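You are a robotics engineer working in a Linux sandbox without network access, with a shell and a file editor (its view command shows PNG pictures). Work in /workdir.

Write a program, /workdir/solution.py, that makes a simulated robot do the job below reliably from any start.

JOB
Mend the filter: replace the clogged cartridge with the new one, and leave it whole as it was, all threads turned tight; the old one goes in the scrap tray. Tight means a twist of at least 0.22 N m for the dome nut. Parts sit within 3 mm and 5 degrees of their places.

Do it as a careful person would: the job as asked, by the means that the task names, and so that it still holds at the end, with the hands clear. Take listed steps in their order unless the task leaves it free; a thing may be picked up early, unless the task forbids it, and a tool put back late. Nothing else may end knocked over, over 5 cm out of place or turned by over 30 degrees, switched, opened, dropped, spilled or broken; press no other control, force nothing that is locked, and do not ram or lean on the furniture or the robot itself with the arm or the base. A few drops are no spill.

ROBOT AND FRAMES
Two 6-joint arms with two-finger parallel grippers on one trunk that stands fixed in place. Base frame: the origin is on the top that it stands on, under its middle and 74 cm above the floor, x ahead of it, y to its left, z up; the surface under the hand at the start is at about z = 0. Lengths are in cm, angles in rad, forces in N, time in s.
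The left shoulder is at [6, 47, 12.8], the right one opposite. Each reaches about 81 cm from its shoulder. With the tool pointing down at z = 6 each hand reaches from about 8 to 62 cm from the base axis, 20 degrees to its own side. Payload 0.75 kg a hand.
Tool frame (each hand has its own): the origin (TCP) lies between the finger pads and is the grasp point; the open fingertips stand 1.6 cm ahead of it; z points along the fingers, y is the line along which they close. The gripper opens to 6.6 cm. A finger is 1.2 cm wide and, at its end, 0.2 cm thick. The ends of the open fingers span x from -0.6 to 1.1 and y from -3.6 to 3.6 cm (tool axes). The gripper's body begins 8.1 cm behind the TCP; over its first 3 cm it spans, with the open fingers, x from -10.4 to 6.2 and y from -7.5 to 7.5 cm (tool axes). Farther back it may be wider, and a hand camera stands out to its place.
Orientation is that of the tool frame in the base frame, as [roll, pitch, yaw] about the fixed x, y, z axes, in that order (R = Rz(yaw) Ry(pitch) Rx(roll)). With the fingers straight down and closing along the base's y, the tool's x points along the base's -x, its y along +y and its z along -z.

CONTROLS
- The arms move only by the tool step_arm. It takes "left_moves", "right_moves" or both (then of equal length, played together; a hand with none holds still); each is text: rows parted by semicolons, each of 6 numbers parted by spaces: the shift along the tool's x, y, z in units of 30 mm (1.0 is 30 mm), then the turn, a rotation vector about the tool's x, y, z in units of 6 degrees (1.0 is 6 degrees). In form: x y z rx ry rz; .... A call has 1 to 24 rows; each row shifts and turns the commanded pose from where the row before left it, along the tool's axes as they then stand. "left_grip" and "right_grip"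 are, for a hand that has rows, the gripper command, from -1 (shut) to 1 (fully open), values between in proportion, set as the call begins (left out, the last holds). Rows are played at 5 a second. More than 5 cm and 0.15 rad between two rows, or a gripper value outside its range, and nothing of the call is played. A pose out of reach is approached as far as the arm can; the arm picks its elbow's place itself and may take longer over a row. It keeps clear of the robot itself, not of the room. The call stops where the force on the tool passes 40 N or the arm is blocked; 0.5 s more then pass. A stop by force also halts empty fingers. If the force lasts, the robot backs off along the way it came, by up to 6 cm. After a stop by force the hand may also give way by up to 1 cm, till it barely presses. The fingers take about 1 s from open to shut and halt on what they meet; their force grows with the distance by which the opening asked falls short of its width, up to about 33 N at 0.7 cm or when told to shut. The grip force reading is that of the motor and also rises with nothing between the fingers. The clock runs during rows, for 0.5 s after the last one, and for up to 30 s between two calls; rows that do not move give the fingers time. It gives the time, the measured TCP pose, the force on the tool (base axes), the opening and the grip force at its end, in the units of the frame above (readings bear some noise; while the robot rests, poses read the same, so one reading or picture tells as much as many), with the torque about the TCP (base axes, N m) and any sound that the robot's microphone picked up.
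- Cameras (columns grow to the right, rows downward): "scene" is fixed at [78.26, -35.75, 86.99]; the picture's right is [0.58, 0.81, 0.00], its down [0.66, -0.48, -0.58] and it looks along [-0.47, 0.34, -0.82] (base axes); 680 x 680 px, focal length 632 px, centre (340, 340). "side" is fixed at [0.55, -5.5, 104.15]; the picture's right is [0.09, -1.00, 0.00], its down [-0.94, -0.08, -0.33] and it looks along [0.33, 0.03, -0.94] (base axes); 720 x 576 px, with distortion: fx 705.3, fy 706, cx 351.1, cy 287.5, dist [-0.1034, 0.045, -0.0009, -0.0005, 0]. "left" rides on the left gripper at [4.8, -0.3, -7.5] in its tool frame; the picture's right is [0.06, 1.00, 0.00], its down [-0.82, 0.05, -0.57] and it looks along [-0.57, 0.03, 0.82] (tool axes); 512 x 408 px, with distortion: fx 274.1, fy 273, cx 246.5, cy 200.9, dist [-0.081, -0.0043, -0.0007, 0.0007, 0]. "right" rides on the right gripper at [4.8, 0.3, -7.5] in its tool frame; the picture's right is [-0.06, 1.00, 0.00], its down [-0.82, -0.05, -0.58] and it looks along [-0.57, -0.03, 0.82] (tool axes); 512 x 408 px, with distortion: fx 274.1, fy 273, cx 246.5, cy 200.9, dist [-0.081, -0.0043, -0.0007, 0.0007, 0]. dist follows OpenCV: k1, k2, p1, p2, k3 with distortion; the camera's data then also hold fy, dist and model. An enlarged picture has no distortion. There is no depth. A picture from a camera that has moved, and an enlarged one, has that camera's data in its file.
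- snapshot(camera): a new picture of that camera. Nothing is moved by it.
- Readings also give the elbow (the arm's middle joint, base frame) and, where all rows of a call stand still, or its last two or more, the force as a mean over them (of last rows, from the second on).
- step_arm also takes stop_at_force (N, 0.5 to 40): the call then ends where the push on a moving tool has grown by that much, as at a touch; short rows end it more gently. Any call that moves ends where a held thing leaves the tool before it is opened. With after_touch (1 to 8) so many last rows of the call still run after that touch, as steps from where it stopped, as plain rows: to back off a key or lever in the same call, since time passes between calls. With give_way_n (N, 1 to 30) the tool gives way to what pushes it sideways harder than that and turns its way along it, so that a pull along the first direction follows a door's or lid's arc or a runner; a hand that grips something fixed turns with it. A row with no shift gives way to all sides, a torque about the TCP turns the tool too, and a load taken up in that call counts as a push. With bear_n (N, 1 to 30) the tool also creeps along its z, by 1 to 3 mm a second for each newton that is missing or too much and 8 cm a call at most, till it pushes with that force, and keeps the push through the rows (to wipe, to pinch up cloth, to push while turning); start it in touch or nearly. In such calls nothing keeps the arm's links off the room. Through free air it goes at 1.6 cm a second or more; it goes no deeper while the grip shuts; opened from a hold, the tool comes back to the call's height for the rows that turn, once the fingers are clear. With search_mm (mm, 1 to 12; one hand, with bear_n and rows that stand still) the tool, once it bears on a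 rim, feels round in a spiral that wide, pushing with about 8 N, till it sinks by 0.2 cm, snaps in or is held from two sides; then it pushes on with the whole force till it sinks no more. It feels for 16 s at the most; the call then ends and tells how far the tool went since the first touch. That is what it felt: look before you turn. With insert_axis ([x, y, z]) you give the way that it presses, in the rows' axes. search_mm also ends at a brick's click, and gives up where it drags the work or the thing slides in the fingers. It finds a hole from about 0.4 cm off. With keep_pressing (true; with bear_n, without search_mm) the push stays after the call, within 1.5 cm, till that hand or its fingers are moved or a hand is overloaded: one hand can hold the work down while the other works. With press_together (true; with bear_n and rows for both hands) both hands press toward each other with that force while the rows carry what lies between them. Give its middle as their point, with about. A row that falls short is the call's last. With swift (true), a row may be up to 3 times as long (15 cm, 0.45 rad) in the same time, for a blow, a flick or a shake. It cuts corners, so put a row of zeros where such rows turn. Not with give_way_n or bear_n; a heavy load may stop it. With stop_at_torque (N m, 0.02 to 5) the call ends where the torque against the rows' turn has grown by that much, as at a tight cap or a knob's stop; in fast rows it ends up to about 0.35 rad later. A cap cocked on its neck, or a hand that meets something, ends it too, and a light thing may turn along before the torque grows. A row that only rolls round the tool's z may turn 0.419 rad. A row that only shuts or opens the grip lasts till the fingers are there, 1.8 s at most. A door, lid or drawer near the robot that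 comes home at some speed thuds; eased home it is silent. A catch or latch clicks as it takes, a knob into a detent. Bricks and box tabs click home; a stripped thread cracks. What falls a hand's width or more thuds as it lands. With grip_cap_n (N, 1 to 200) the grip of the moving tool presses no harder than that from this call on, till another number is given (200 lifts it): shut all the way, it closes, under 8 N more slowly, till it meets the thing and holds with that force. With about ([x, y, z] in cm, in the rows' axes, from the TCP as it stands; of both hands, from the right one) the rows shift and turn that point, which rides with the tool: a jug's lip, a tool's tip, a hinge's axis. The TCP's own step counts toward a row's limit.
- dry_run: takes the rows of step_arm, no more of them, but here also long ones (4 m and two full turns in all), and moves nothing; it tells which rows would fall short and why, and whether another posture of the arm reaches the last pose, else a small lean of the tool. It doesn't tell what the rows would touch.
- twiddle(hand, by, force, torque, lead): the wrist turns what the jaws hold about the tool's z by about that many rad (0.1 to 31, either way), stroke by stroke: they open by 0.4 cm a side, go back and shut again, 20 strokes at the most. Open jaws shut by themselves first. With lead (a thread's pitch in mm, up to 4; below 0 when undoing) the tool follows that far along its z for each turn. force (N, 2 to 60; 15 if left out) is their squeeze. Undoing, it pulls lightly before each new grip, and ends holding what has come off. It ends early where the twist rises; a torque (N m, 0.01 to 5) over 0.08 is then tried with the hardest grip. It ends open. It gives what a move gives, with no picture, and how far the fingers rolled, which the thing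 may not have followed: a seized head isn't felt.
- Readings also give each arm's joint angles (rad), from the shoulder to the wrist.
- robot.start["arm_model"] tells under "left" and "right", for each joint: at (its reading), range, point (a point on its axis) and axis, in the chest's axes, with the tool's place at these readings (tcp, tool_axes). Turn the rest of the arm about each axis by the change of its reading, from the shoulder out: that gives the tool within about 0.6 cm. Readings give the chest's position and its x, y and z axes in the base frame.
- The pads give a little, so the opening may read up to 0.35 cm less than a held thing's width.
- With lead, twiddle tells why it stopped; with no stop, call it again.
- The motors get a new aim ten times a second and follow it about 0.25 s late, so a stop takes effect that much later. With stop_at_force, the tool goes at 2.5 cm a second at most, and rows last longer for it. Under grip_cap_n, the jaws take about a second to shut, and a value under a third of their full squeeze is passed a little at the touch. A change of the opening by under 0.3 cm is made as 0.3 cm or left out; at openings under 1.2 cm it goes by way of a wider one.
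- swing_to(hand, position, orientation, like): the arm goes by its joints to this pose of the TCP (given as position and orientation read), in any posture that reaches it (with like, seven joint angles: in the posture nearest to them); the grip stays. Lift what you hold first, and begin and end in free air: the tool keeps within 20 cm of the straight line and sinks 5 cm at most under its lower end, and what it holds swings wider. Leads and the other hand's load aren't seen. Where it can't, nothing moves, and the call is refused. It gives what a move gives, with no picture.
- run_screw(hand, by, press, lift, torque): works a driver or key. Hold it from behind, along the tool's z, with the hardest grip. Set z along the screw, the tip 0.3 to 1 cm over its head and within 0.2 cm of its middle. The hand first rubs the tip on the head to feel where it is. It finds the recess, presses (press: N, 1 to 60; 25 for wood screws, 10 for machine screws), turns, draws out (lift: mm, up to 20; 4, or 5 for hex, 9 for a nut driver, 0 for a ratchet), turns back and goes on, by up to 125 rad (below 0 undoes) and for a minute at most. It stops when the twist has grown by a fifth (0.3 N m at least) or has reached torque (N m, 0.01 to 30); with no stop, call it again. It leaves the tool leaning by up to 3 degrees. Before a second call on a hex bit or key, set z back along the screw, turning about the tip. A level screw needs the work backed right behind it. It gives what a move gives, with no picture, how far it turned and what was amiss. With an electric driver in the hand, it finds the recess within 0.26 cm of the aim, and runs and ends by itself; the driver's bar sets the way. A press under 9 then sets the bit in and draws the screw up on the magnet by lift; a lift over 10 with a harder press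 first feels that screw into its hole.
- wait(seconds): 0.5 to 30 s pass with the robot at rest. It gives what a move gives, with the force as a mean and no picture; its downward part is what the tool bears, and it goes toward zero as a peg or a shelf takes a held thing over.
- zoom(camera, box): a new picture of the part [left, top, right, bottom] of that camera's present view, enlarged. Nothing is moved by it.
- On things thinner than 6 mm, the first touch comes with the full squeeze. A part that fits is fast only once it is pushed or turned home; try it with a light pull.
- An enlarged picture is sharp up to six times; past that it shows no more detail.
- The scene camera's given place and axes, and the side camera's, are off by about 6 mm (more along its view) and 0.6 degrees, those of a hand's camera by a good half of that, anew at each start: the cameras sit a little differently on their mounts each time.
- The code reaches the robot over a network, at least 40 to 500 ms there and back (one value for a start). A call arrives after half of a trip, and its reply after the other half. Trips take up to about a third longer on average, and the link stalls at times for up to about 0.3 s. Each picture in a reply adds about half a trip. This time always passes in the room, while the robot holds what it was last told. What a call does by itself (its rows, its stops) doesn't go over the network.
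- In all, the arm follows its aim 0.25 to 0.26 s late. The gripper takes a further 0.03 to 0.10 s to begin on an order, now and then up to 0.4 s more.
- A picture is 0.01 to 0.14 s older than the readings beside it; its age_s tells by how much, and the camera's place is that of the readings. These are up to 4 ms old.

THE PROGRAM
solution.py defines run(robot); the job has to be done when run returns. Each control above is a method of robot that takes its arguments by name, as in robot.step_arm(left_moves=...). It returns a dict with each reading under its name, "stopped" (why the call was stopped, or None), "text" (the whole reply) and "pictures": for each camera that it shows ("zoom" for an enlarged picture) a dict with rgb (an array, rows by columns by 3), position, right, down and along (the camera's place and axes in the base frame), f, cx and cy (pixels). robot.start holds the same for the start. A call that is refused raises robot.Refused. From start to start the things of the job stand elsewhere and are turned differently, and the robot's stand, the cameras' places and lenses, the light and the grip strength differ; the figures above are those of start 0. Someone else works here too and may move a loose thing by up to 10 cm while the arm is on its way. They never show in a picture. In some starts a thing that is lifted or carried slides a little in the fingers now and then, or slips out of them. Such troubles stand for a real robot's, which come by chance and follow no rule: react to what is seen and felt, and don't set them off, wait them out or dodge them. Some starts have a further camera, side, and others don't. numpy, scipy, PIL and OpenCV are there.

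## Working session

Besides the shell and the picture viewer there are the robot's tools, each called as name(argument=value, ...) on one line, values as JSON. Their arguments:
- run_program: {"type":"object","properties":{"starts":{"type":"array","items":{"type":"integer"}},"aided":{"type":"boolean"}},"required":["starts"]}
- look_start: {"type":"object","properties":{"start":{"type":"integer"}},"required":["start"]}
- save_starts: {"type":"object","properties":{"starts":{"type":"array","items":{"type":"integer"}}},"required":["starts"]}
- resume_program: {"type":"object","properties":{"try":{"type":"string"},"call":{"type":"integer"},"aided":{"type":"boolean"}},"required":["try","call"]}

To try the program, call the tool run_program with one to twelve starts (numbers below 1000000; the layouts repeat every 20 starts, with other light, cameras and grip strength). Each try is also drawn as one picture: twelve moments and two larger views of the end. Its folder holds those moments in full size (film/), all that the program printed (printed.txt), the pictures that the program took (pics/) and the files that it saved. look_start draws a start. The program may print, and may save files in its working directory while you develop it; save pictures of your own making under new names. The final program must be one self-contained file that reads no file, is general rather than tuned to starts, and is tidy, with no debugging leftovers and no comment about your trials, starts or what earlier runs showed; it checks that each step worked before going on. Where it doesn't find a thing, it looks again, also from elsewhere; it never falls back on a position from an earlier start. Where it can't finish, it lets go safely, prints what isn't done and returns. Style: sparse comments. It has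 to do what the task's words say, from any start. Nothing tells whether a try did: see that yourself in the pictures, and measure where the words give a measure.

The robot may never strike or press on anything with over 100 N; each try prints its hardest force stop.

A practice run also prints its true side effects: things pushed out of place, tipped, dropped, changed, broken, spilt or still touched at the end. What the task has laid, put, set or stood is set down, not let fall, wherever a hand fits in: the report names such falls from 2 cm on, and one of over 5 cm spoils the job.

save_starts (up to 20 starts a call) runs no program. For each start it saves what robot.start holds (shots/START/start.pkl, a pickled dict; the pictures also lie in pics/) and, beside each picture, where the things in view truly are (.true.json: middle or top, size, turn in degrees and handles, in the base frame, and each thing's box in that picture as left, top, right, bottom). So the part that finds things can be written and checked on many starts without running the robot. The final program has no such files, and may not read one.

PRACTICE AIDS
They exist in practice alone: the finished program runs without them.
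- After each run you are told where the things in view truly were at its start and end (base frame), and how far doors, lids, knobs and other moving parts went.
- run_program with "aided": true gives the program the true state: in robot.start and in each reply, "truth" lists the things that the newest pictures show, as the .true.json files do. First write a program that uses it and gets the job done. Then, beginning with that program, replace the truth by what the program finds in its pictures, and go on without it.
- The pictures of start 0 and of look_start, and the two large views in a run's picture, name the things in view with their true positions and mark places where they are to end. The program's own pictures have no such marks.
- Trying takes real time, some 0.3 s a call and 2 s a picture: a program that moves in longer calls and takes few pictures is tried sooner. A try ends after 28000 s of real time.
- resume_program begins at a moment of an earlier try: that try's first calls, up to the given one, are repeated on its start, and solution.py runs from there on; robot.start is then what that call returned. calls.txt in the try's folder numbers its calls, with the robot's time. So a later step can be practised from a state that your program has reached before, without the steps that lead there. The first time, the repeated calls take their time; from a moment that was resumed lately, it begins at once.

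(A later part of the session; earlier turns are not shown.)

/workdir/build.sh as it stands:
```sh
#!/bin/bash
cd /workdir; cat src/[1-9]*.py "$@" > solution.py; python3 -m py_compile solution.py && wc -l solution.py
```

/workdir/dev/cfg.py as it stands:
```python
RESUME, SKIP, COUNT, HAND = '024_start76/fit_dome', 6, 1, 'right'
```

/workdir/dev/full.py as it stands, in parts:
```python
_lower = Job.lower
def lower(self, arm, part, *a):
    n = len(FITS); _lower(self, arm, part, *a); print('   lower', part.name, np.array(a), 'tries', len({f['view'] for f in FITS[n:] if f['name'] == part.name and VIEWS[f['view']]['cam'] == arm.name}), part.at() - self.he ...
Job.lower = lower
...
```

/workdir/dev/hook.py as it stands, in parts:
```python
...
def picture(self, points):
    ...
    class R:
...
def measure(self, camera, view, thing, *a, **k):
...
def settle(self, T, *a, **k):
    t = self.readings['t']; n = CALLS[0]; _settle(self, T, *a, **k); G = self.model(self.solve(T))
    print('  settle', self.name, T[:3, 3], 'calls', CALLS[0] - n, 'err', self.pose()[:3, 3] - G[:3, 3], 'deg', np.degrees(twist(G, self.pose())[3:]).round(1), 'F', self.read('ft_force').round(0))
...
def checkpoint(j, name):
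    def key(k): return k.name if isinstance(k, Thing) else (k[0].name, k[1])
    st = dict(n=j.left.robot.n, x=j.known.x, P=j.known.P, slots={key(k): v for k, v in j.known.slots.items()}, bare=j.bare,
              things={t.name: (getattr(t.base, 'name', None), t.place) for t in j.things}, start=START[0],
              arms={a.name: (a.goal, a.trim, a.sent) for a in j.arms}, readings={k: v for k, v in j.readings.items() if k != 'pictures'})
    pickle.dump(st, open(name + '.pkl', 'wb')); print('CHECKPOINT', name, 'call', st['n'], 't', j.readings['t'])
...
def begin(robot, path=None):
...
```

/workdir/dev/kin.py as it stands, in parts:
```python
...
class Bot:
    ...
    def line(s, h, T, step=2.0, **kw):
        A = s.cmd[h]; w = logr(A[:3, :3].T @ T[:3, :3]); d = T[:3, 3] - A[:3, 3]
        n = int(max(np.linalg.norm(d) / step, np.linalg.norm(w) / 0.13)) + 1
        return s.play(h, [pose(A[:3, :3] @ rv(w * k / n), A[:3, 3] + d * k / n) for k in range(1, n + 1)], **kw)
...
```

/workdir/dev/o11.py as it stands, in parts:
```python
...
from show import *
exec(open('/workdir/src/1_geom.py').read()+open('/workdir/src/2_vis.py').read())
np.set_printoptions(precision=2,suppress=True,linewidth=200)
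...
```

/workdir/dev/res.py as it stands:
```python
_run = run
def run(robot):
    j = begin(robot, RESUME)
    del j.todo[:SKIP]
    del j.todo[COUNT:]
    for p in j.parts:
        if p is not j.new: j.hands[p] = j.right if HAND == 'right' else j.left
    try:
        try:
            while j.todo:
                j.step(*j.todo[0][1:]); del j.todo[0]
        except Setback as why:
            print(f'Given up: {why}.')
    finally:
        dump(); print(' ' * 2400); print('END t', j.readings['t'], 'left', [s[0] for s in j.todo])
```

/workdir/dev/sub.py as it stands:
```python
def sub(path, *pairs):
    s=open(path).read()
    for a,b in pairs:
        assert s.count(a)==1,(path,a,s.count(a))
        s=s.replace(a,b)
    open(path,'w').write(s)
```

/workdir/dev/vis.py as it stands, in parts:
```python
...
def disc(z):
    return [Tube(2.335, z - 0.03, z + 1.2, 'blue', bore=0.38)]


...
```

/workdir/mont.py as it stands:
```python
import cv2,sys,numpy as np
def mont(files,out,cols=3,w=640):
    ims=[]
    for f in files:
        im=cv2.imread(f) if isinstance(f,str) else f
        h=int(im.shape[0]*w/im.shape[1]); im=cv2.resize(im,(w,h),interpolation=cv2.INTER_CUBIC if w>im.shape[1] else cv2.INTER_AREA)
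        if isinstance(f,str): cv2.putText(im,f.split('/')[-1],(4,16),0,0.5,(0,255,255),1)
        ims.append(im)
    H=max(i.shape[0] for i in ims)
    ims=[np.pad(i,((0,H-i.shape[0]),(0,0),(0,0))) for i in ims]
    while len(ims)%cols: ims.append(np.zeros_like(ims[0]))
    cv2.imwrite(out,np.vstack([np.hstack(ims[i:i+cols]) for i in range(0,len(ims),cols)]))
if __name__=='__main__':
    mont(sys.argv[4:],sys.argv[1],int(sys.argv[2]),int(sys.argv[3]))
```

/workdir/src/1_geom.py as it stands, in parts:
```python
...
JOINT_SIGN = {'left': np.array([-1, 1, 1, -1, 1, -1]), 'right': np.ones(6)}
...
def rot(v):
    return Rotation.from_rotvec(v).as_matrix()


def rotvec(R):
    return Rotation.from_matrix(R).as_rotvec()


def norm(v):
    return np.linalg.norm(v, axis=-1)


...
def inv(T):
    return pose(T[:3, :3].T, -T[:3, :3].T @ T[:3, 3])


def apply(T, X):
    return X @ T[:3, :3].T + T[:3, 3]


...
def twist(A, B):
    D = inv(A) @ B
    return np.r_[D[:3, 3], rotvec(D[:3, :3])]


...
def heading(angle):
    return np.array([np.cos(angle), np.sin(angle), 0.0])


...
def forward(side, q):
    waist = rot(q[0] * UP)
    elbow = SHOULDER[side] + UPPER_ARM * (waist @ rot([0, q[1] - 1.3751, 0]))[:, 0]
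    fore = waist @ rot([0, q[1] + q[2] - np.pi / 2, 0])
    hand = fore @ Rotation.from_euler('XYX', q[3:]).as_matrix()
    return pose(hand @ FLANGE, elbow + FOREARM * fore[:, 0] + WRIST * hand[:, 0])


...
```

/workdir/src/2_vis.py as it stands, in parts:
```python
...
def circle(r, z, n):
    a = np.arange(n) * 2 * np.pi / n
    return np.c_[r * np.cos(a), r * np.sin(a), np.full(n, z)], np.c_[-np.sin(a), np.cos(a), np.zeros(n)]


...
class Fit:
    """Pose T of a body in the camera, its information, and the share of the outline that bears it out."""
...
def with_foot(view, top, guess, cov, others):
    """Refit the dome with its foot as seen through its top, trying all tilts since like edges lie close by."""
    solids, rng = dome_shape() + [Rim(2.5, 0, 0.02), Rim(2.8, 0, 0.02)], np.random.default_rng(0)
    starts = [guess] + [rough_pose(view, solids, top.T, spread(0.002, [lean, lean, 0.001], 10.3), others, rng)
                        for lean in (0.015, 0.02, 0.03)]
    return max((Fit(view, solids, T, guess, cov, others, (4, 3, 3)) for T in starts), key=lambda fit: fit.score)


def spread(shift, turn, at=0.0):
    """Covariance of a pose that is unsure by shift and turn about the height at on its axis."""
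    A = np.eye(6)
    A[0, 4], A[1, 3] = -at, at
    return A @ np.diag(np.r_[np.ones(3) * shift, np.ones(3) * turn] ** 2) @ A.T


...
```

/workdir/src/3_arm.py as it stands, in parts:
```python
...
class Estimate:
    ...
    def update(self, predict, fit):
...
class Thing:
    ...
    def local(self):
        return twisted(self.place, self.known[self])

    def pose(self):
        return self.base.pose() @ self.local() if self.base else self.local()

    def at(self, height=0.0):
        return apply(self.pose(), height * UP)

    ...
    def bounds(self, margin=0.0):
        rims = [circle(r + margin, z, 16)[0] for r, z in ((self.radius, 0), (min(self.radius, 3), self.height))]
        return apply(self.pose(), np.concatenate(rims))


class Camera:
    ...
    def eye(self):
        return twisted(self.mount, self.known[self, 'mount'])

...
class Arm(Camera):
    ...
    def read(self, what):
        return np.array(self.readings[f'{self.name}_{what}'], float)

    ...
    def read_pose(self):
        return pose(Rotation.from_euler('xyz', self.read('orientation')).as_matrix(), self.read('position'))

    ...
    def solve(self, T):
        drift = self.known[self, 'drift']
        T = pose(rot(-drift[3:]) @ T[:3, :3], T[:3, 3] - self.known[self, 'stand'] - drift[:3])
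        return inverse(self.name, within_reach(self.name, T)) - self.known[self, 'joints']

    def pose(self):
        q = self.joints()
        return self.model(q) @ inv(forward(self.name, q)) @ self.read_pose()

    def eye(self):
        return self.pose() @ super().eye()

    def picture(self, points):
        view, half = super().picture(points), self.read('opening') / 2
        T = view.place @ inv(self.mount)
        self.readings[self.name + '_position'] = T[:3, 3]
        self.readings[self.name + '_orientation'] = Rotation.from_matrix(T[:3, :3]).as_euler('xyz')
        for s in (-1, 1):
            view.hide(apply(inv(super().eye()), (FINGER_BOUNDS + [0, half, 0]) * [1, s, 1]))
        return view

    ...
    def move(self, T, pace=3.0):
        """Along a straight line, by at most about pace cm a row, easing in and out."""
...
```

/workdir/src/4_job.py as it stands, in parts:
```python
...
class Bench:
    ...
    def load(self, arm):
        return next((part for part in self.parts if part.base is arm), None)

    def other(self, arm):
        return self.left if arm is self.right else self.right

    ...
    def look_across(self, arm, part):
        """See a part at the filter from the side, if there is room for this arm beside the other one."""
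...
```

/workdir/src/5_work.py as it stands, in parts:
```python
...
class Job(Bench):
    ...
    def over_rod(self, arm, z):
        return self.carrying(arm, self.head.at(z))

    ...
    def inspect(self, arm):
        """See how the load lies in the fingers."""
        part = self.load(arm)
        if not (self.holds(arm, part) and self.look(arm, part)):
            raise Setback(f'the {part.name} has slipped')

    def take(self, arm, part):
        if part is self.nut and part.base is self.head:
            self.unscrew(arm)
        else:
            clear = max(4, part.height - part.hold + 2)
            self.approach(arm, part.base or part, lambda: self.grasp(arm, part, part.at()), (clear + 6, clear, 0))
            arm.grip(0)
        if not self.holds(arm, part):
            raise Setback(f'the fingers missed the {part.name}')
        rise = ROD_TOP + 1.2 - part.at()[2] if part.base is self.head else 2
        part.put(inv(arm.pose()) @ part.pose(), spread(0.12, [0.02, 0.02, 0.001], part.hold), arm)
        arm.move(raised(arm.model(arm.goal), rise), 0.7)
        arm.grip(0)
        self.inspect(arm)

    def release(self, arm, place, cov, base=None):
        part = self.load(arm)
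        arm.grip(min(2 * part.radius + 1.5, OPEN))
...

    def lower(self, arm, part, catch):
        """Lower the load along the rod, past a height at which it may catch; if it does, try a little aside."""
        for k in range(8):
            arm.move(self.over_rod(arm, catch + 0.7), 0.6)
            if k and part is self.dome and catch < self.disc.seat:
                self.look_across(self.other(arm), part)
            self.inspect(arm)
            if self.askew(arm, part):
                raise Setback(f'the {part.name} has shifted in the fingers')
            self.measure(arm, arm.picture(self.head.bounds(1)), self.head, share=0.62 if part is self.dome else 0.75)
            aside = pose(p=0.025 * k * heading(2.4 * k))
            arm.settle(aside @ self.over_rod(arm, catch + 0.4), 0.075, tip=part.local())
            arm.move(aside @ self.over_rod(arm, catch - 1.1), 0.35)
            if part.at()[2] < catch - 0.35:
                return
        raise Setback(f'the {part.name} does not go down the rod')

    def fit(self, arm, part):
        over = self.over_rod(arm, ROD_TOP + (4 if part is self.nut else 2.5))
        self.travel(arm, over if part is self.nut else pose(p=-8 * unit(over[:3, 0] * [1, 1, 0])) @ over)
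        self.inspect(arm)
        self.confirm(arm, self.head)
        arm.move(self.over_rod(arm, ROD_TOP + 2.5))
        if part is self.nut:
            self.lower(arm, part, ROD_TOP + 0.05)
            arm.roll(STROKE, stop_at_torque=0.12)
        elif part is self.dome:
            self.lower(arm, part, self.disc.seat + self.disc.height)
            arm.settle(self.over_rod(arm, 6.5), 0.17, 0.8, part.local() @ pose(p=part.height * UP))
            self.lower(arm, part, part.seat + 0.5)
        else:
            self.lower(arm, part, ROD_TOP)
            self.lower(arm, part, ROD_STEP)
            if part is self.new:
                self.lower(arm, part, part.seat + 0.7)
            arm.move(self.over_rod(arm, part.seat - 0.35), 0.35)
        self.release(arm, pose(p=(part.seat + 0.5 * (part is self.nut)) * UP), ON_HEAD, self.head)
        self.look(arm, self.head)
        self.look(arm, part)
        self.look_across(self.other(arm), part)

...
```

View /workdir/my/a26.png

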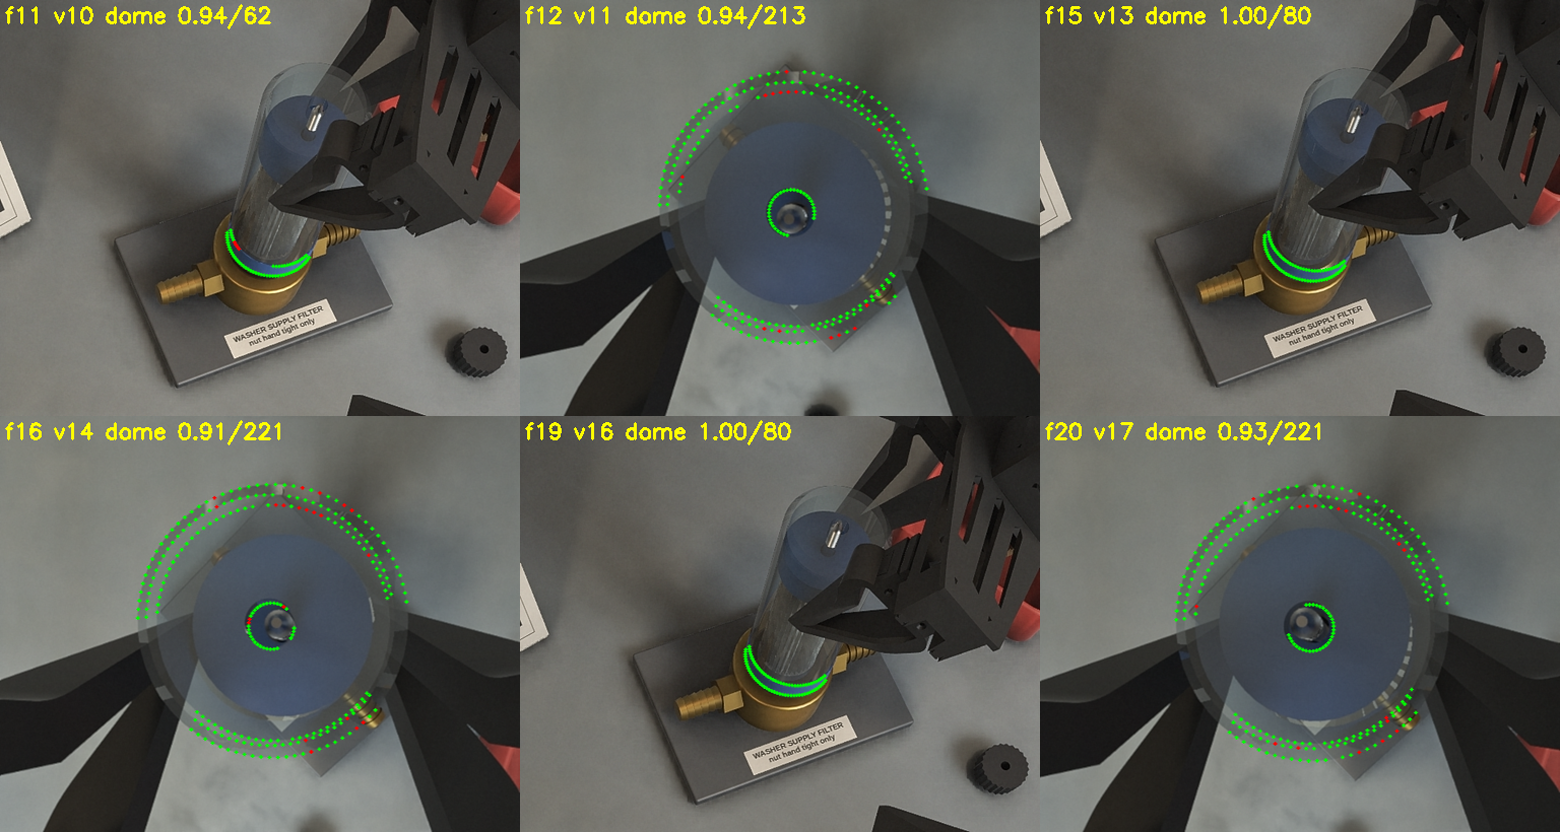

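```bash
cd /workdir && python3 - <<'E'
import sys; sys.path.insert(0,'dev')
from sub import sub
sub('src/5_work.py', ("self.lower(arm, part, part.seat + 0.5)", "self.lower(arm, part, self.new.seat, past=0.65)"),
 ("def lower(self, arm, part, catch):", "def lower(self, arm, part, catch, past=0.35):"),
 ("""            if k and part is self.dome and catch < self.disc.seat:
                self.look_across(self.other(arm), part)
            self.inspect(arm)
""", """            self.inspect(arm)
            if k and part is self.dome and catch < self.disc.seat:
                self.look_across(self.other(arm), part)
"""),
 ("0.025 * k * heading(2.4 * k)", "0.06 * np.sqrt(k) * heading(2.4 * k)"),
 ("if part.at()[2] < catch - 0.35:", "if part.at()[2] < catch - past:"))
sub('src/2_vis.py', ("""    return max((Fit(view, solids, T, guess, cov, others, (4, 3, 3)) for T in starts), key=lambda fit: fit.score)
""", """    fit = max((Fit(view, solids, T, guess, cov, others, (4, 3, 3)) for T in starts), key=lambda fit: fit.score)
    if fit.count and (fit.line.X[fit.good, 2] < 1).sum() < 25:
        fit.info = np.linalg.solve(np.eye(6) + fit.info @ spread(0, [0.1, 0.1, 0], 10.3), fit.info)
    return fit
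"""))
sub('dev/full.py', ("def lower(self, arm, part, *a):\n    n = len(FITS); _lower(self, arm, part, *a)", "def lower(self, arm, part, *a, **k):\n    n = len(FITS); _lower(self, arm, part, *a, **k)"))
E
cat > dev/x1.py <<'E'
_lower2 = Job.lower
def lower(self, arm, part, catch, past=0.35):
    if past < 0.5: return _lower2(self, arm, part, catch)
    checkpoint(self, 'foot')
    def shot(tag):
        v = arm.picture(apply(self.head.pose(), circle(1.2, 15, 8)[0]))
        print('SHOT', tag, 'v%d' % v.index, 'foot', part.at() - self.head.at(), 'top', part.at(10.3) - self.head.at(15), TRUTH['filter dome']['centre'], arm.read('ft_force'))
    for rep in range(2):
        arm.move(self.over_rod(arm, catch + 0.7), 0.6)
        self.inspect(arm)
        self.measure(arm, arm.picture(self.head.bounds(1)), self.head, share=0.62)
        arm.settle(self.over_rod(arm, catch + 0.4), 0.075, tip=part.local()); shot('settled')
        for z in (4.5, 3.7):
            arm.move(self.over_rod(arm, z), 0.35); shot(z)
    raise SystemExit
Job.lower = lower
E
./build.sh dev/hook.py dev/full.py dev/res.py dev/cfg.py dev/x1.py
```

```text
1436 solution.py
```

resume_program(try="024_start76", call=292, aided=true)

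```text
start 76: the program ran to its end; ended at 604 s after 62 calls; force stops 0; side effects: wf bowl is still touched; picture: runs/027_start76/film.png
truly, at the start (base frame, cm): filter head middle [37.1, 0.3, 8.0], turned -102.0 degrees; new cartridge middle [31.7, 23.5, 4.0], turned -118.0 degrees; pressure disc middle [37.1, 0.3, 13.4], turned -102.0 degrees; filter dome middle [37.1, 0.3, 9.4], turned -102.0 degrees; dome nut middle [37.1, 0.3, 15.4], turned -102.0 degrees; clogged cartridge middle [37.1, 0.3, 8.8], turned -102.0 degrees; scrap top [38.4, -21.9, 0.4], turned -69.0 degrees; scrap tray middle [38.4, -21.9, 1.8], turned -69.0 degrees; filter leaflet middle [59.1, 32.4, 13.3], turned -90.0 degrees
truly, at the end (base frame, cm): filter head middle [37.1, 0.3, 8.0], turned -102.0 degrees; new cartridge middle [37.2, 0.3, 8.8], turned -133.0 degrees; pressure disc middle [37.1, 0.3, 13.4], turned -104.0 degrees; filter dome middle [37.2, 0.4, 9.9], turned -61.0 degrees; dome nut middle [23.3, -9.7, 0.8], turned 63.0 degrees; clogged cartridge middle [38.4, -22.0, 4.4], turned -120.0 degrees; scrap top [38.4, -21.9, 0.4], turned -69.0 degrees; scrap tray middle [38.4, -21.9, 1.8], turned -69.0 degrees; filter leaflet middle [59.1, 32.4, 13.3], turned -90.0 degrees
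 4.53] top [ 0.09  0.02 -0.17] [37.2, 0.4, 9.9] [-0.7 -1.   2.2]
                                                                                                                                                                                                                                                                                                                                                                                                                                                                                                                                                                                                                                                                                                                                                                                                                                                                                                                                                                                                                                                                                                                                                                                                                                                                                                                                                                                                                                                                                                                                                                                                                                                                                                                                                                                                                                                                                                                                                                                                                                                                                                                                                                                                                                                                                                                                                                                                                               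                                                                 
END t 603.4 left ['fit the dome']
```

```bash
cd /workdir && grep -A30 "CHECKPOINT foot" runs/027_start76/printed.txt | cut -c1-170; python3 dev/show.py a27 3 480 027_start76 $(grep SHOT runs/027_start76/printed.txt | awk '{print $3}')
```

```text
CHECKPOINT foot call 324 t 569.3
  t571 v8 f8 right dome ok 0.95/223 jump [-0.  0.  0.] at [36.76  0.37 10.76] tilt 0.3 true [37.0, 0.3, 10.8] 0 -61.0 [-3.17  0.05  7.17]
  t571 v9 f9 right filter head ok 0.78/135 jump [-0.   -0.01  0.01] at [36.84  0.39  7.94] tilt 0.1 true [37.1, 0.3, 8.0] 0 -102.0 
  settle right [36.35 -0.01 13.01] calls 6 err [ 0.   -0.03 -0.  ] deg [0.1 0.1 0. ] F [-1. -3. -1.]
SHOT settled v10 foot [-0.06  0.03  5.18] top [-0.03  0.    0.48] [37.0, 0.3, 10.6] [-0.6 -2.9 -1.1]
SHOT 4.5 v11 foot [0.06 0.03 4.58] top [ 0.06  0.02 -0.12] [37.1, 0.3, 10.0] [2.4 4.1 1.4]
SHOT 3.7 v12 foot [0.09 0.01 3.93] top [ 0.08 -0.   -0.77] [37.2, 0.3, 9.4] [-1.9 -2.1  0.3]
  t587 v13 f10 right dome ok 0.92/206 jump [-0. -0.  0.] at [36.88  0.23 10.14] tilt 0.8 true [37.1, 0.2, 10.2] 0 -61.0 [-3.17  0.06  7.17]
  t587 v14 f11 right filter head ok 0.86/153 jump [ 0.04  0.01 -0.  ] at [36.85  0.39  7.94] tilt 0.1 true [37.1, 0.3, 8.0] 0 -102.0 
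  settle right [36.36 -0.01 13.01] calls 8 err [-0.01  0.01  0.07] deg [ 0. -0. -0.] F [-1. -1. -4.]
SHOT settled v15 foot [-0.06  0.04  5.25] top [-0.02  0.02  0.55] [37.1, 0.4, 10.7] [-0.6 -0.9 -3.8]
SHOT 4.5 v16 foot [-0.06  0.11  4.82] top [-0.04  0.01  0.12] [37.1, 0.4, 10.2] [1.5 3.9 0.2]
SHOT 3.7 v17 foot [0.15 0.16 4.53] top [ 0.09  0.02 -0.17] [37.2, 0.4, 9.9] [-0.7 -1.   2.2]
                                                                                                                                                                          
END t 603.4 left ['fit the dome']
```

View /workdir/my/a27.png

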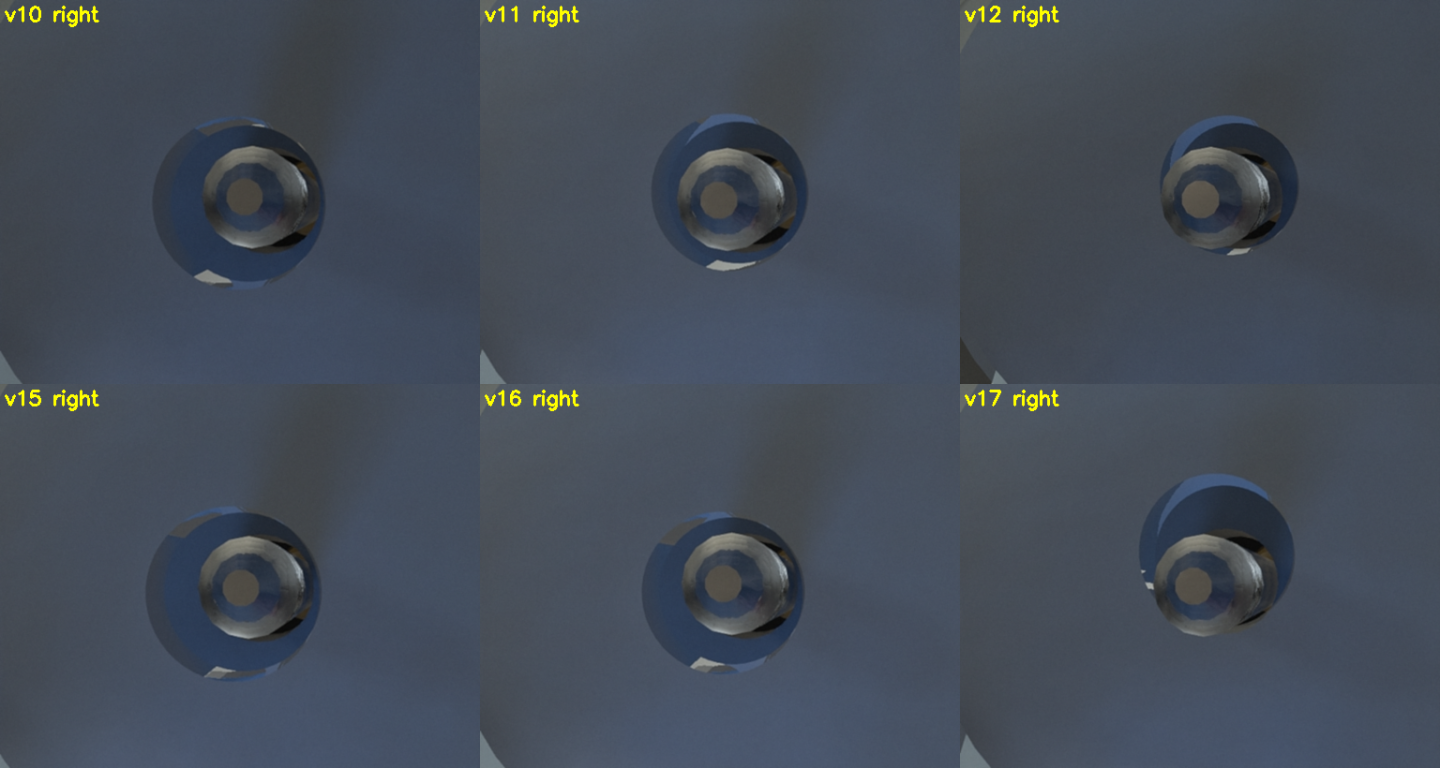

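```bash
cd /workdir && cat > dev/x1.py <<'E'
def run(robot):
    self = j = begin(robot, '027_start76/foot'); arm = j.right; part = j.dome
    np.set_printoptions(precision=3)
    def shot(tag):
        A = arm.read_pose(); P = part.at() - self.head.at()
        v = arm.picture(apply(self.head.pose(), circle(1.2, 15, 8)[0])); B = arm.read_pose()
        arm.readings.update(arm.robot.wait(seconds=0.5)); C = arm.read_pose()
        print('SHOT', tag, 'pic-read', B[:3,3]-A[:3,3], np.degrees(twist(A,B)[3:]), 'wait-read', C[:3,3]-A[:3,3], np.degrees(twist(A,C)[3:]), 'foot', P, part.at() - self.head.at())
    for z in (6.5, 5.5, 7, 5.5):
        arm.move(self.over_rod(arm, z + 0.4), 0.6); shot('moved')
        arm.settle(self.over_rod(arm, z), 0.075, tip=part.local()); shot('settled')
    print(' ' * 2400)
E
./build.sh dev/hook.py dev/x1.py
```

```text
1382 solution.py
```

resume_program(try="027_start76", call=324, aided=true)

```text
start 76: the program ran to its end; ended at 611 s after 39 calls; force stops 0; side effects: wf bowl is still touched; picture: runs/028_start76/film.png
truly, at the start (base frame, cm): filter head middle [37.1, 0.3, 8.0], turned -102.0 degrees; new cartridge middle [31.7, 23.5, 4.0], turned -118.0 degrees; pressure disc middle [37.1, 0.3, 13.4], turned -102.0 degrees; filter dome middle [37.1, 0.3, 9.4], turned -102.0 degrees; dome nut middle [37.1, 0.3, 15.4], turned -102.0 degrees; clogged cartridge middle [37.1, 0.3, 8.8], turned -102.0 degrees; scrap top [38.4, -21.9, 0.4], turned -69.0 degrees; scrap tray middle [38.4, -21.9, 1.8], turned -69.0 degrees; filter leaflet middle [59.1, 32.4, 13.3], turned -90.0 degrees
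truly, at the end (base frame, cm): filter head middle [37.1, 0.3, 8.0], turned -102.0 degrees; new cartridge middle [37.2, 0.3, 8.8], turned -133.0 degrees; pressure disc middle [37.0, 0.4, 13.4], turned -104.0 degrees; filter dome middle [37.1, 0.3, 10.8], turned -61.0 degrees; dome nut middle [23.3, -9.7, 0.8], turned 63.0 degrees; clogged cartridge middle [38.4, -22.0, 4.4], turned -120.0 degrees; scrap top [38.4, -21.9, 0.4], turned -69.0 degrees; scrap tray middle [38.4, -21.9, 1.8], turned -69.0 degrees; filter leaflet middle [59.1, 32.4, 13.3], turned -90.0 degrees
read [ 0.   -0.01  0.  ] [-0.057  0.115  0.002] foot [ 0.018 -0.045  5.435] [ 0.034 -0.051  5.436]
```

```bash
cd /workdir && cat runs/028_start76/printed.txt | cut -c1-220
```

```text
SHOT moved pic-read [-0.037  0.036  0.005] [-0.014 -0.15   0.011] wait-read [0.01 0.   0.02] [0. 0. 0.] foot [-0.16  -0.193  6.505] [-0.151 -0.192  6.525]
  settle right [36.351 -0.007 14.309] calls 7 err [-0.015 -0.025 -0.   ] deg [ 0.1 -0.   0. ] F [-2. -4. -1.]
SHOT settled pic-read [-0.038  0.052 -0.04 ] [-0.009 -0.105  0.001] wait-read [0.   0.01 0.  ] [0. 0. 0.] foot [-0.037 -0.006  6.499] [-0.037  0.004  6.499]
SHOT moved pic-read [-0.032  0.026 -0.003] [ 0.044 -0.037 -0.066] wait-read [-0.02 -0.01 -0.01] [0. 0. 0.] foot [0.121 0.114 5.888] [0.101 0.105 5.878]
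  settle right [36.353 -0.009 13.309] calls 2 err [ 0.045 -0.025 -0.014] deg [-0.1  0.1  0. ] F [2. 5. 1.]
SHOT settled pic-read [-0.02   0.059 -0.003] [ 0.023 -0.088 -0.005] wait-read [ 0.    0.   -0.01] [0. 0. 0.] foot [ 0.061 -0.016  5.487] [ 0.061 -0.016  5.477]
SHOT moved pic-read [-0.048  0.046  0.004] [-0.028 -0.086 -0.017] wait-read [0.   0.01 0.04] [0. 0. 0.] foot [ 0.115 -0.103  6.753] [ 0.115 -0.093  6.794]
  settle right [36.35  -0.006 14.809] calls 5 err [-0.009  0.044 -0.093] deg [ 0.  -0.1 -0.1] F [ 1.  3. -2.]
SHOT settled pic-read [-0.046  0.043 -0.029] [-0.013 -0.057  0.004] wait-read [ 0.   -0.01  0.02] [0. 0. 0.] foot [-0.035  0.044  6.906] [-0.037  0.037  6.926]
SHOT moved pic-read [-0.018  0.048 -0.014] [ 0.098 -0.054 -0.014] wait-read [ 0.02 -0.02  0.  ] [0. 0. 0.] foot [0.02  0.202 6.376] [0.04  0.181 6.375]
  settle right [36.353 -0.009 13.309] calls 5 err [ 0.015 -0.035 -0.065] deg [-0.2 -0.  -0.1] F [ 2.  5. -1.]
SHOT settled pic-read [-0.04   0.053 -0.011] [ 0.042 -0.035 -0.003] wait-read [ 0.   -0.01  0.  ] [-0.057  0.115  0.002] foot [ 0.018 -0.045  5.435] [ 0.034 -0.051  5.436]
                                                                                                                                                                                                                            
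```

```bash
cd /workdir && python3 - <<'E'
import pickle, numpy as np, glob
from scipy.spatial.transform import Rotation as R
np.set_printoptions(precision=4, suppress=True, linewidth=200)
d=pickle.load(open('runs/028_start76/data.pkl','rb'))
p=d['views'][0]['pic']; print({k:v for k,v in p.items() if k!='rgb'})
st=pickle.load(open('runs/027_start76/foot.pkl','rb'))['start']
print({k:v for k,v in st['pictures']['right'].items() if k!='rgb'}); print(st['right_position'], st['right_orientation'])
exec(open('src/1_geom.py').read())
for f in sorted(glob.glob('runs/024_*/park_nut.pkl')):
    st=pickle.load(open(f,'rb'))['start']
    out=[]
    for s in ('right',):
        p=st['pictures'][s]; T=pose(R.from_euler('xyz',st[s+'_orientation']).as_matrix(), st[s+'_position'])
        C=pose(R.from_matrix(np.c_[p['right'],p['down'],p['along']]).as_matrix(), p['position'])
        M=inv(T)@C; q=np.delete(st[s+'_joint angles'],2)*JOINT_SIGN[s]
        print(f[5:17], M[:3,3], rotvec(M[:3,:3]), twist(forward(s,q),T))
E
```

```text
Traceback (most recent call last):
  File "<stdin>", line 4, in <module>
FileNotFoundError: [Errno 2] No such file or directory: 'runs/028_start76/data.pkl'
```

```bash
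cd /workdir && python3 - <<'E'
import pickle, numpy as np, glob
from scipy.spatial.transform import Rotation as R
np.set_printoptions(precision=4, suppress=True, linewidth=200)
d=pickle.load(open('runs/027_start76/data.pkl','rb'))
p=d['views'][0]['pic']; print({k:v for k,v in p.items() if k!='rgb'})
st=pickle.load(open('runs/027_start76/foot.pkl','rb'))['start']
print({k:v for k,v in st['pictures']['right'].items() if k!='rgb'}); print(st['right_position'], st['right_orientation'])
exec(open('src/1_geom.py').read())
for f in sorted(glob.glob('runs/024_*/park_nut.pkl')):
    st=pickle.load(open(f,'rb'))['start']
    out=[]
    for s in ('right',):
        p=st['pictures'][s]; T=pose(R.from_euler('xyz',st[s+'_orientation']).as_matrix(), st[s+'_position'])
        C=pose(R.from_matrix(np.c_[p['right'],p['down'],p['along']]).as_matrix(), p['position'])
        M=inv(T)@C; q=np.delete(st[s+'_joint angles'],2)*JOINT_SIGN[s]
        print(f[5:17], M[:3,3], rotvec(M[:3,:3]), twist(forward(s,q),T))
E
```

```text
{'position': array([ 15.6 , -15.97,  28.15]), 'right': array([ 0.7813, -0.6242, -0.0074]), 'down': array([-0.6195, -0.7767,  0.1136]), 'along': array([-0.0768, -0.0842, -0.9935]), 'f': 909.8, 'cx': 276.6, 'cy': 321.7, 'age_s': 0.027}
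{'position': array([ 21.73, -11.15,  36.51]), 'right': array([ 0.0543,  0.9984, -0.0148]), 'down': array([ 0.8223, -0.0363,  0.5679]), 'along': array([ 0.5664, -0.0429, -0.823 ]), 'f': 274.1, 'cx': 246.5, 'cy': 200.9, 'fy': 273.0, 'dist': array([-0.081 , -0.0043, -0.0007,  0.0007,  0.    ]), 'model': 'radial', 'age_s': 0.044}
[26.44, -11.56, 29.11] [-3.127, -0.009, -3.136]
024_start101 [ 4.7743  0.2937 -7.3616] [-0.4697 -0.4983  1.5752] [-0.069  -0.0215  0.0038  0.0002 -0.0004  0.0019]
024_start41/ [ 4.8347  0.2991 -7.3711] [-0.4694 -0.4969  1.5738] [ 0.0314 -0.0278 -0.0519  0.0002 -0.0004  0.0009]
024_start76/ [ 4.774   0.3289 -7.3629] [-0.4688 -0.4973  1.5748] [-0.0031 -0.0179  0.013   0.0014 -0.0009 -0.0001]
024_start78/ [ 4.8099  0.3175 -7.3315] [-0.4688 -0.4966  1.5747] [ 0.0478 -0.0085 -0.0269  0.0003 -0.0008 -0.0006]
024_start80/ [ 4.7749  0.297  -7.352 ] [-0.4685 -0.4971  1.5759] [-0.0236 -0.0044  0.0237  0.0006  0.0005  0.0009]
024_start83/ [ 4.7842  0.2641 -7.3311] [-0.4697 -0.4972  1.5745] [-0.0126 -0.0348  0.0198  0.0025 -0.0003  0.0002]
024_start85/ [ 4.7995  0.2865 -7.3612] [-0.4684 -0.4967  1.5753] [ 0.0508  0.0182  0.0024  0.0003 -0.0008 -0.0006]
024_start87/ [ 4.7301  0.287  -7.3416] [-0.4686 -0.4978  1.5744] [-0.0181 -0.0068 -0.0478 -0.0017 -0.0013  0.0004]
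024_start90/ [ 4.8424  0.3153 -7.3634] [-0.4718 -0.4985  1.573 ] [-0.0476  0.0195 -0.0008 -0.0003 -0.0004  0.0008]
024_start92/ [ 4.789   0.2886 -7.3412] [-0.4693 -0.5003  1.5741] [-0.0243 -0.0148 -0.0213 -0.0023  0.0004  0.0014]
024_start94/ [ 4.76    0.2946 -7.3312] [-0.4681 -0.4973  1.5722] [-0.0099 -0.0299 -0.0074  0.0001 -0.0001  0.0014]
024_start97/ [ 4.8305  0.2944 -7.3501] [-0.4682 -0.4961  1.5739] [-0.0346 -0.0111 -0.0065 -0.0002 -0.0028  0.0024]
```

```bash
cd /workdir && python3 - <<'E'
import pickle, numpy as np, glob, re
from scipy.spatial.transform import Rotation as R
np.set_printoptions(precision=3, suppress=True, linewidth=200)
exec(open('src/1_geom.py').read())
M=pose(rot([-0.4691,-0.4975,1.5744]),[4.792,0.297,-7.350])
for r in sorted(glob.glob('runs/024_*')):
    d=pickle.load(open(r+'/data.pkl','rb')); D=[]
    for t,v in set(re.findall(r' t(\d+) v(\d+) f\d+ right',open(r+'/printed.txt').read())):
        p=d['views'][int(v)]['pic']; C=pose(R.from_matrix(np.c_[p['right'],p['down'],p['along']]).as_matrix(), p['position'])
        m=[m for m in d['moves'] if m['t']<int(t)+0.55]
        if m[-1]['arm']!='right': continue
        D.append(twist(forward('right',m[-1]['q']),C@inv(M)))
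    D=np.array(D); n=norm(D[:,:3]-np.median(D[:,:3],0))
    print(r[5:], len(D), 'mean',D.mean(0)*[1,1,1,57,57,57],'sd',D.std(0)*[1,1,1,57,57,57], np.sort(n)[-4:])
E
```

```text
024_start101 82 mean [ 0.006 -0.002  0.017  0.036 -0.054  0.088] sd [0.036 0.033 0.042 0.034 0.069 0.087] [0.153 0.158 0.159 0.167]
024_start41 80 mean [-0.056 -0.049 -0.028  0.046 -0.083  0.072] sd [0.041 0.034 0.033 0.038 0.061 0.078] [0.104 0.104 0.105 0.112]
024_start76 111 mean [-0.009 -0.029 -0.006  0.037 -0.087  0.045] sd [0.034 0.034 0.038 0.043 0.062 0.055] [0.109 0.112 0.117 0.207]
024_start78 82 mean [-0.018 -0.077  0.004  0.074 -0.032  0.05 ] sd [0.043 0.036 0.047 0.041 0.069 0.07 ] [0.111 0.117 0.123 0.235]
024_start80 84 mean [-0.007 -0.026 -0.014  0.078 -0.104  0.111] sd [0.046 0.033 0.039 0.055 0.088 0.089] [0.134 0.136 0.154 0.158]
024_start83 48 mean [-0.041  0.036  0.01   0.042 -0.03   0.014] sd [0.026 0.033 0.025 0.045 0.041 0.056] [0.068 0.071 0.104 0.105]
024_start85 48 mean [-0.074 -0.023 -0.04   0.053 -0.036  0.054] sd [0.035 0.034 0.025 0.049 0.064 0.047] [0.088 0.091 0.094 0.127]
024_start87 26 mean [-0.011  0.015 -0.027  0.059 -0.015  0.053] sd [0.027 0.028 0.029 0.032 0.056 0.068] [0.063 0.064 0.068 0.072]
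024_start90 12 mean [-0.051 -0.05  -0.03   0.057  0.014  0.004] sd [0.03  0.043 0.02  0.062 0.044 0.041] [0.058 0.067 0.077 0.104]
024_start92 46 mean [-0.065  0.039 -0.015 -0.023 -0.059  0.01 ] sd [0.029 0.034 0.037 0.043 0.056 0.051] [0.09  0.095 0.104 0.108]
024_start94 46 mean [-0.028  0.007  0.018  0.079 -0.106 -0.01 ] sd [0.027 0.024 0.027 0.032 0.048 0.043] [0.065 0.068 0.07  0.1  ]
024_start97 80 mean [-0.053 -0.063  0.007  0.065 -0.113  0.036] sd [0.053 0.03  0.031 0.049 0.058 0.066] [0.104 0.119 0.119 0.122]
```

```bash
cd /workdir && python3 - <<'E'
import sys; sys.path.insert(0,'dev')
from sub import sub
sub('src/3_arm.py', ("""        T = view.place @ inv(self.mount)
        self.readings[self.name + '_position'] = T[:3, 3]
        self.readings[self.name + '_orientation'] = Rotation.from_matrix(T[:3, :3]).as_euler('xyz')
""", ""))
E
./build.sh; grep -n "print(" solution.py; awk 'length>120' solution.py
```

```text
1282 solution.py
1254:                print(f'Setback: {why}.')
1272:                print(f'The {arm.name} hand is not clear: {why}.')
1279:        print('The filter is mended.')
1281:        print(f'Given up: {why}. Not done: ' + ', '.join(step[0] for step in job.todo) + '.')
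        return np.where((eye[:2] + np.minimum(t, 1e3)[:, None] * d[:, :2]) @ eye[:2] > 2 * self.r ** 2, t, np.inf), material
```

```bash
cd /workdir && python3 - <<'E'
import sys; sys.path.insert(0,'dev')
from sub import sub
sub('src/2_vis.py', ("""        return np.where((eye[:2] + np.minimum(t, 1e3)[:, None] * d[:, :2]) @ eye[:2] > 2 * self.r ** 2, t, np.inf), material
""", """        facing = (eye[:2] + np.minimum(t, 1e3)[:, None] * d[:, :2]) @ eye[:2] > 2 * self.r ** 2
        return np.where(facing, t, np.inf), material
"""))
E
./build.sh; awk 'length>120' solution.py; grep -n "pickle\|open(" solution.py
```

```text
1283 solution.py
```

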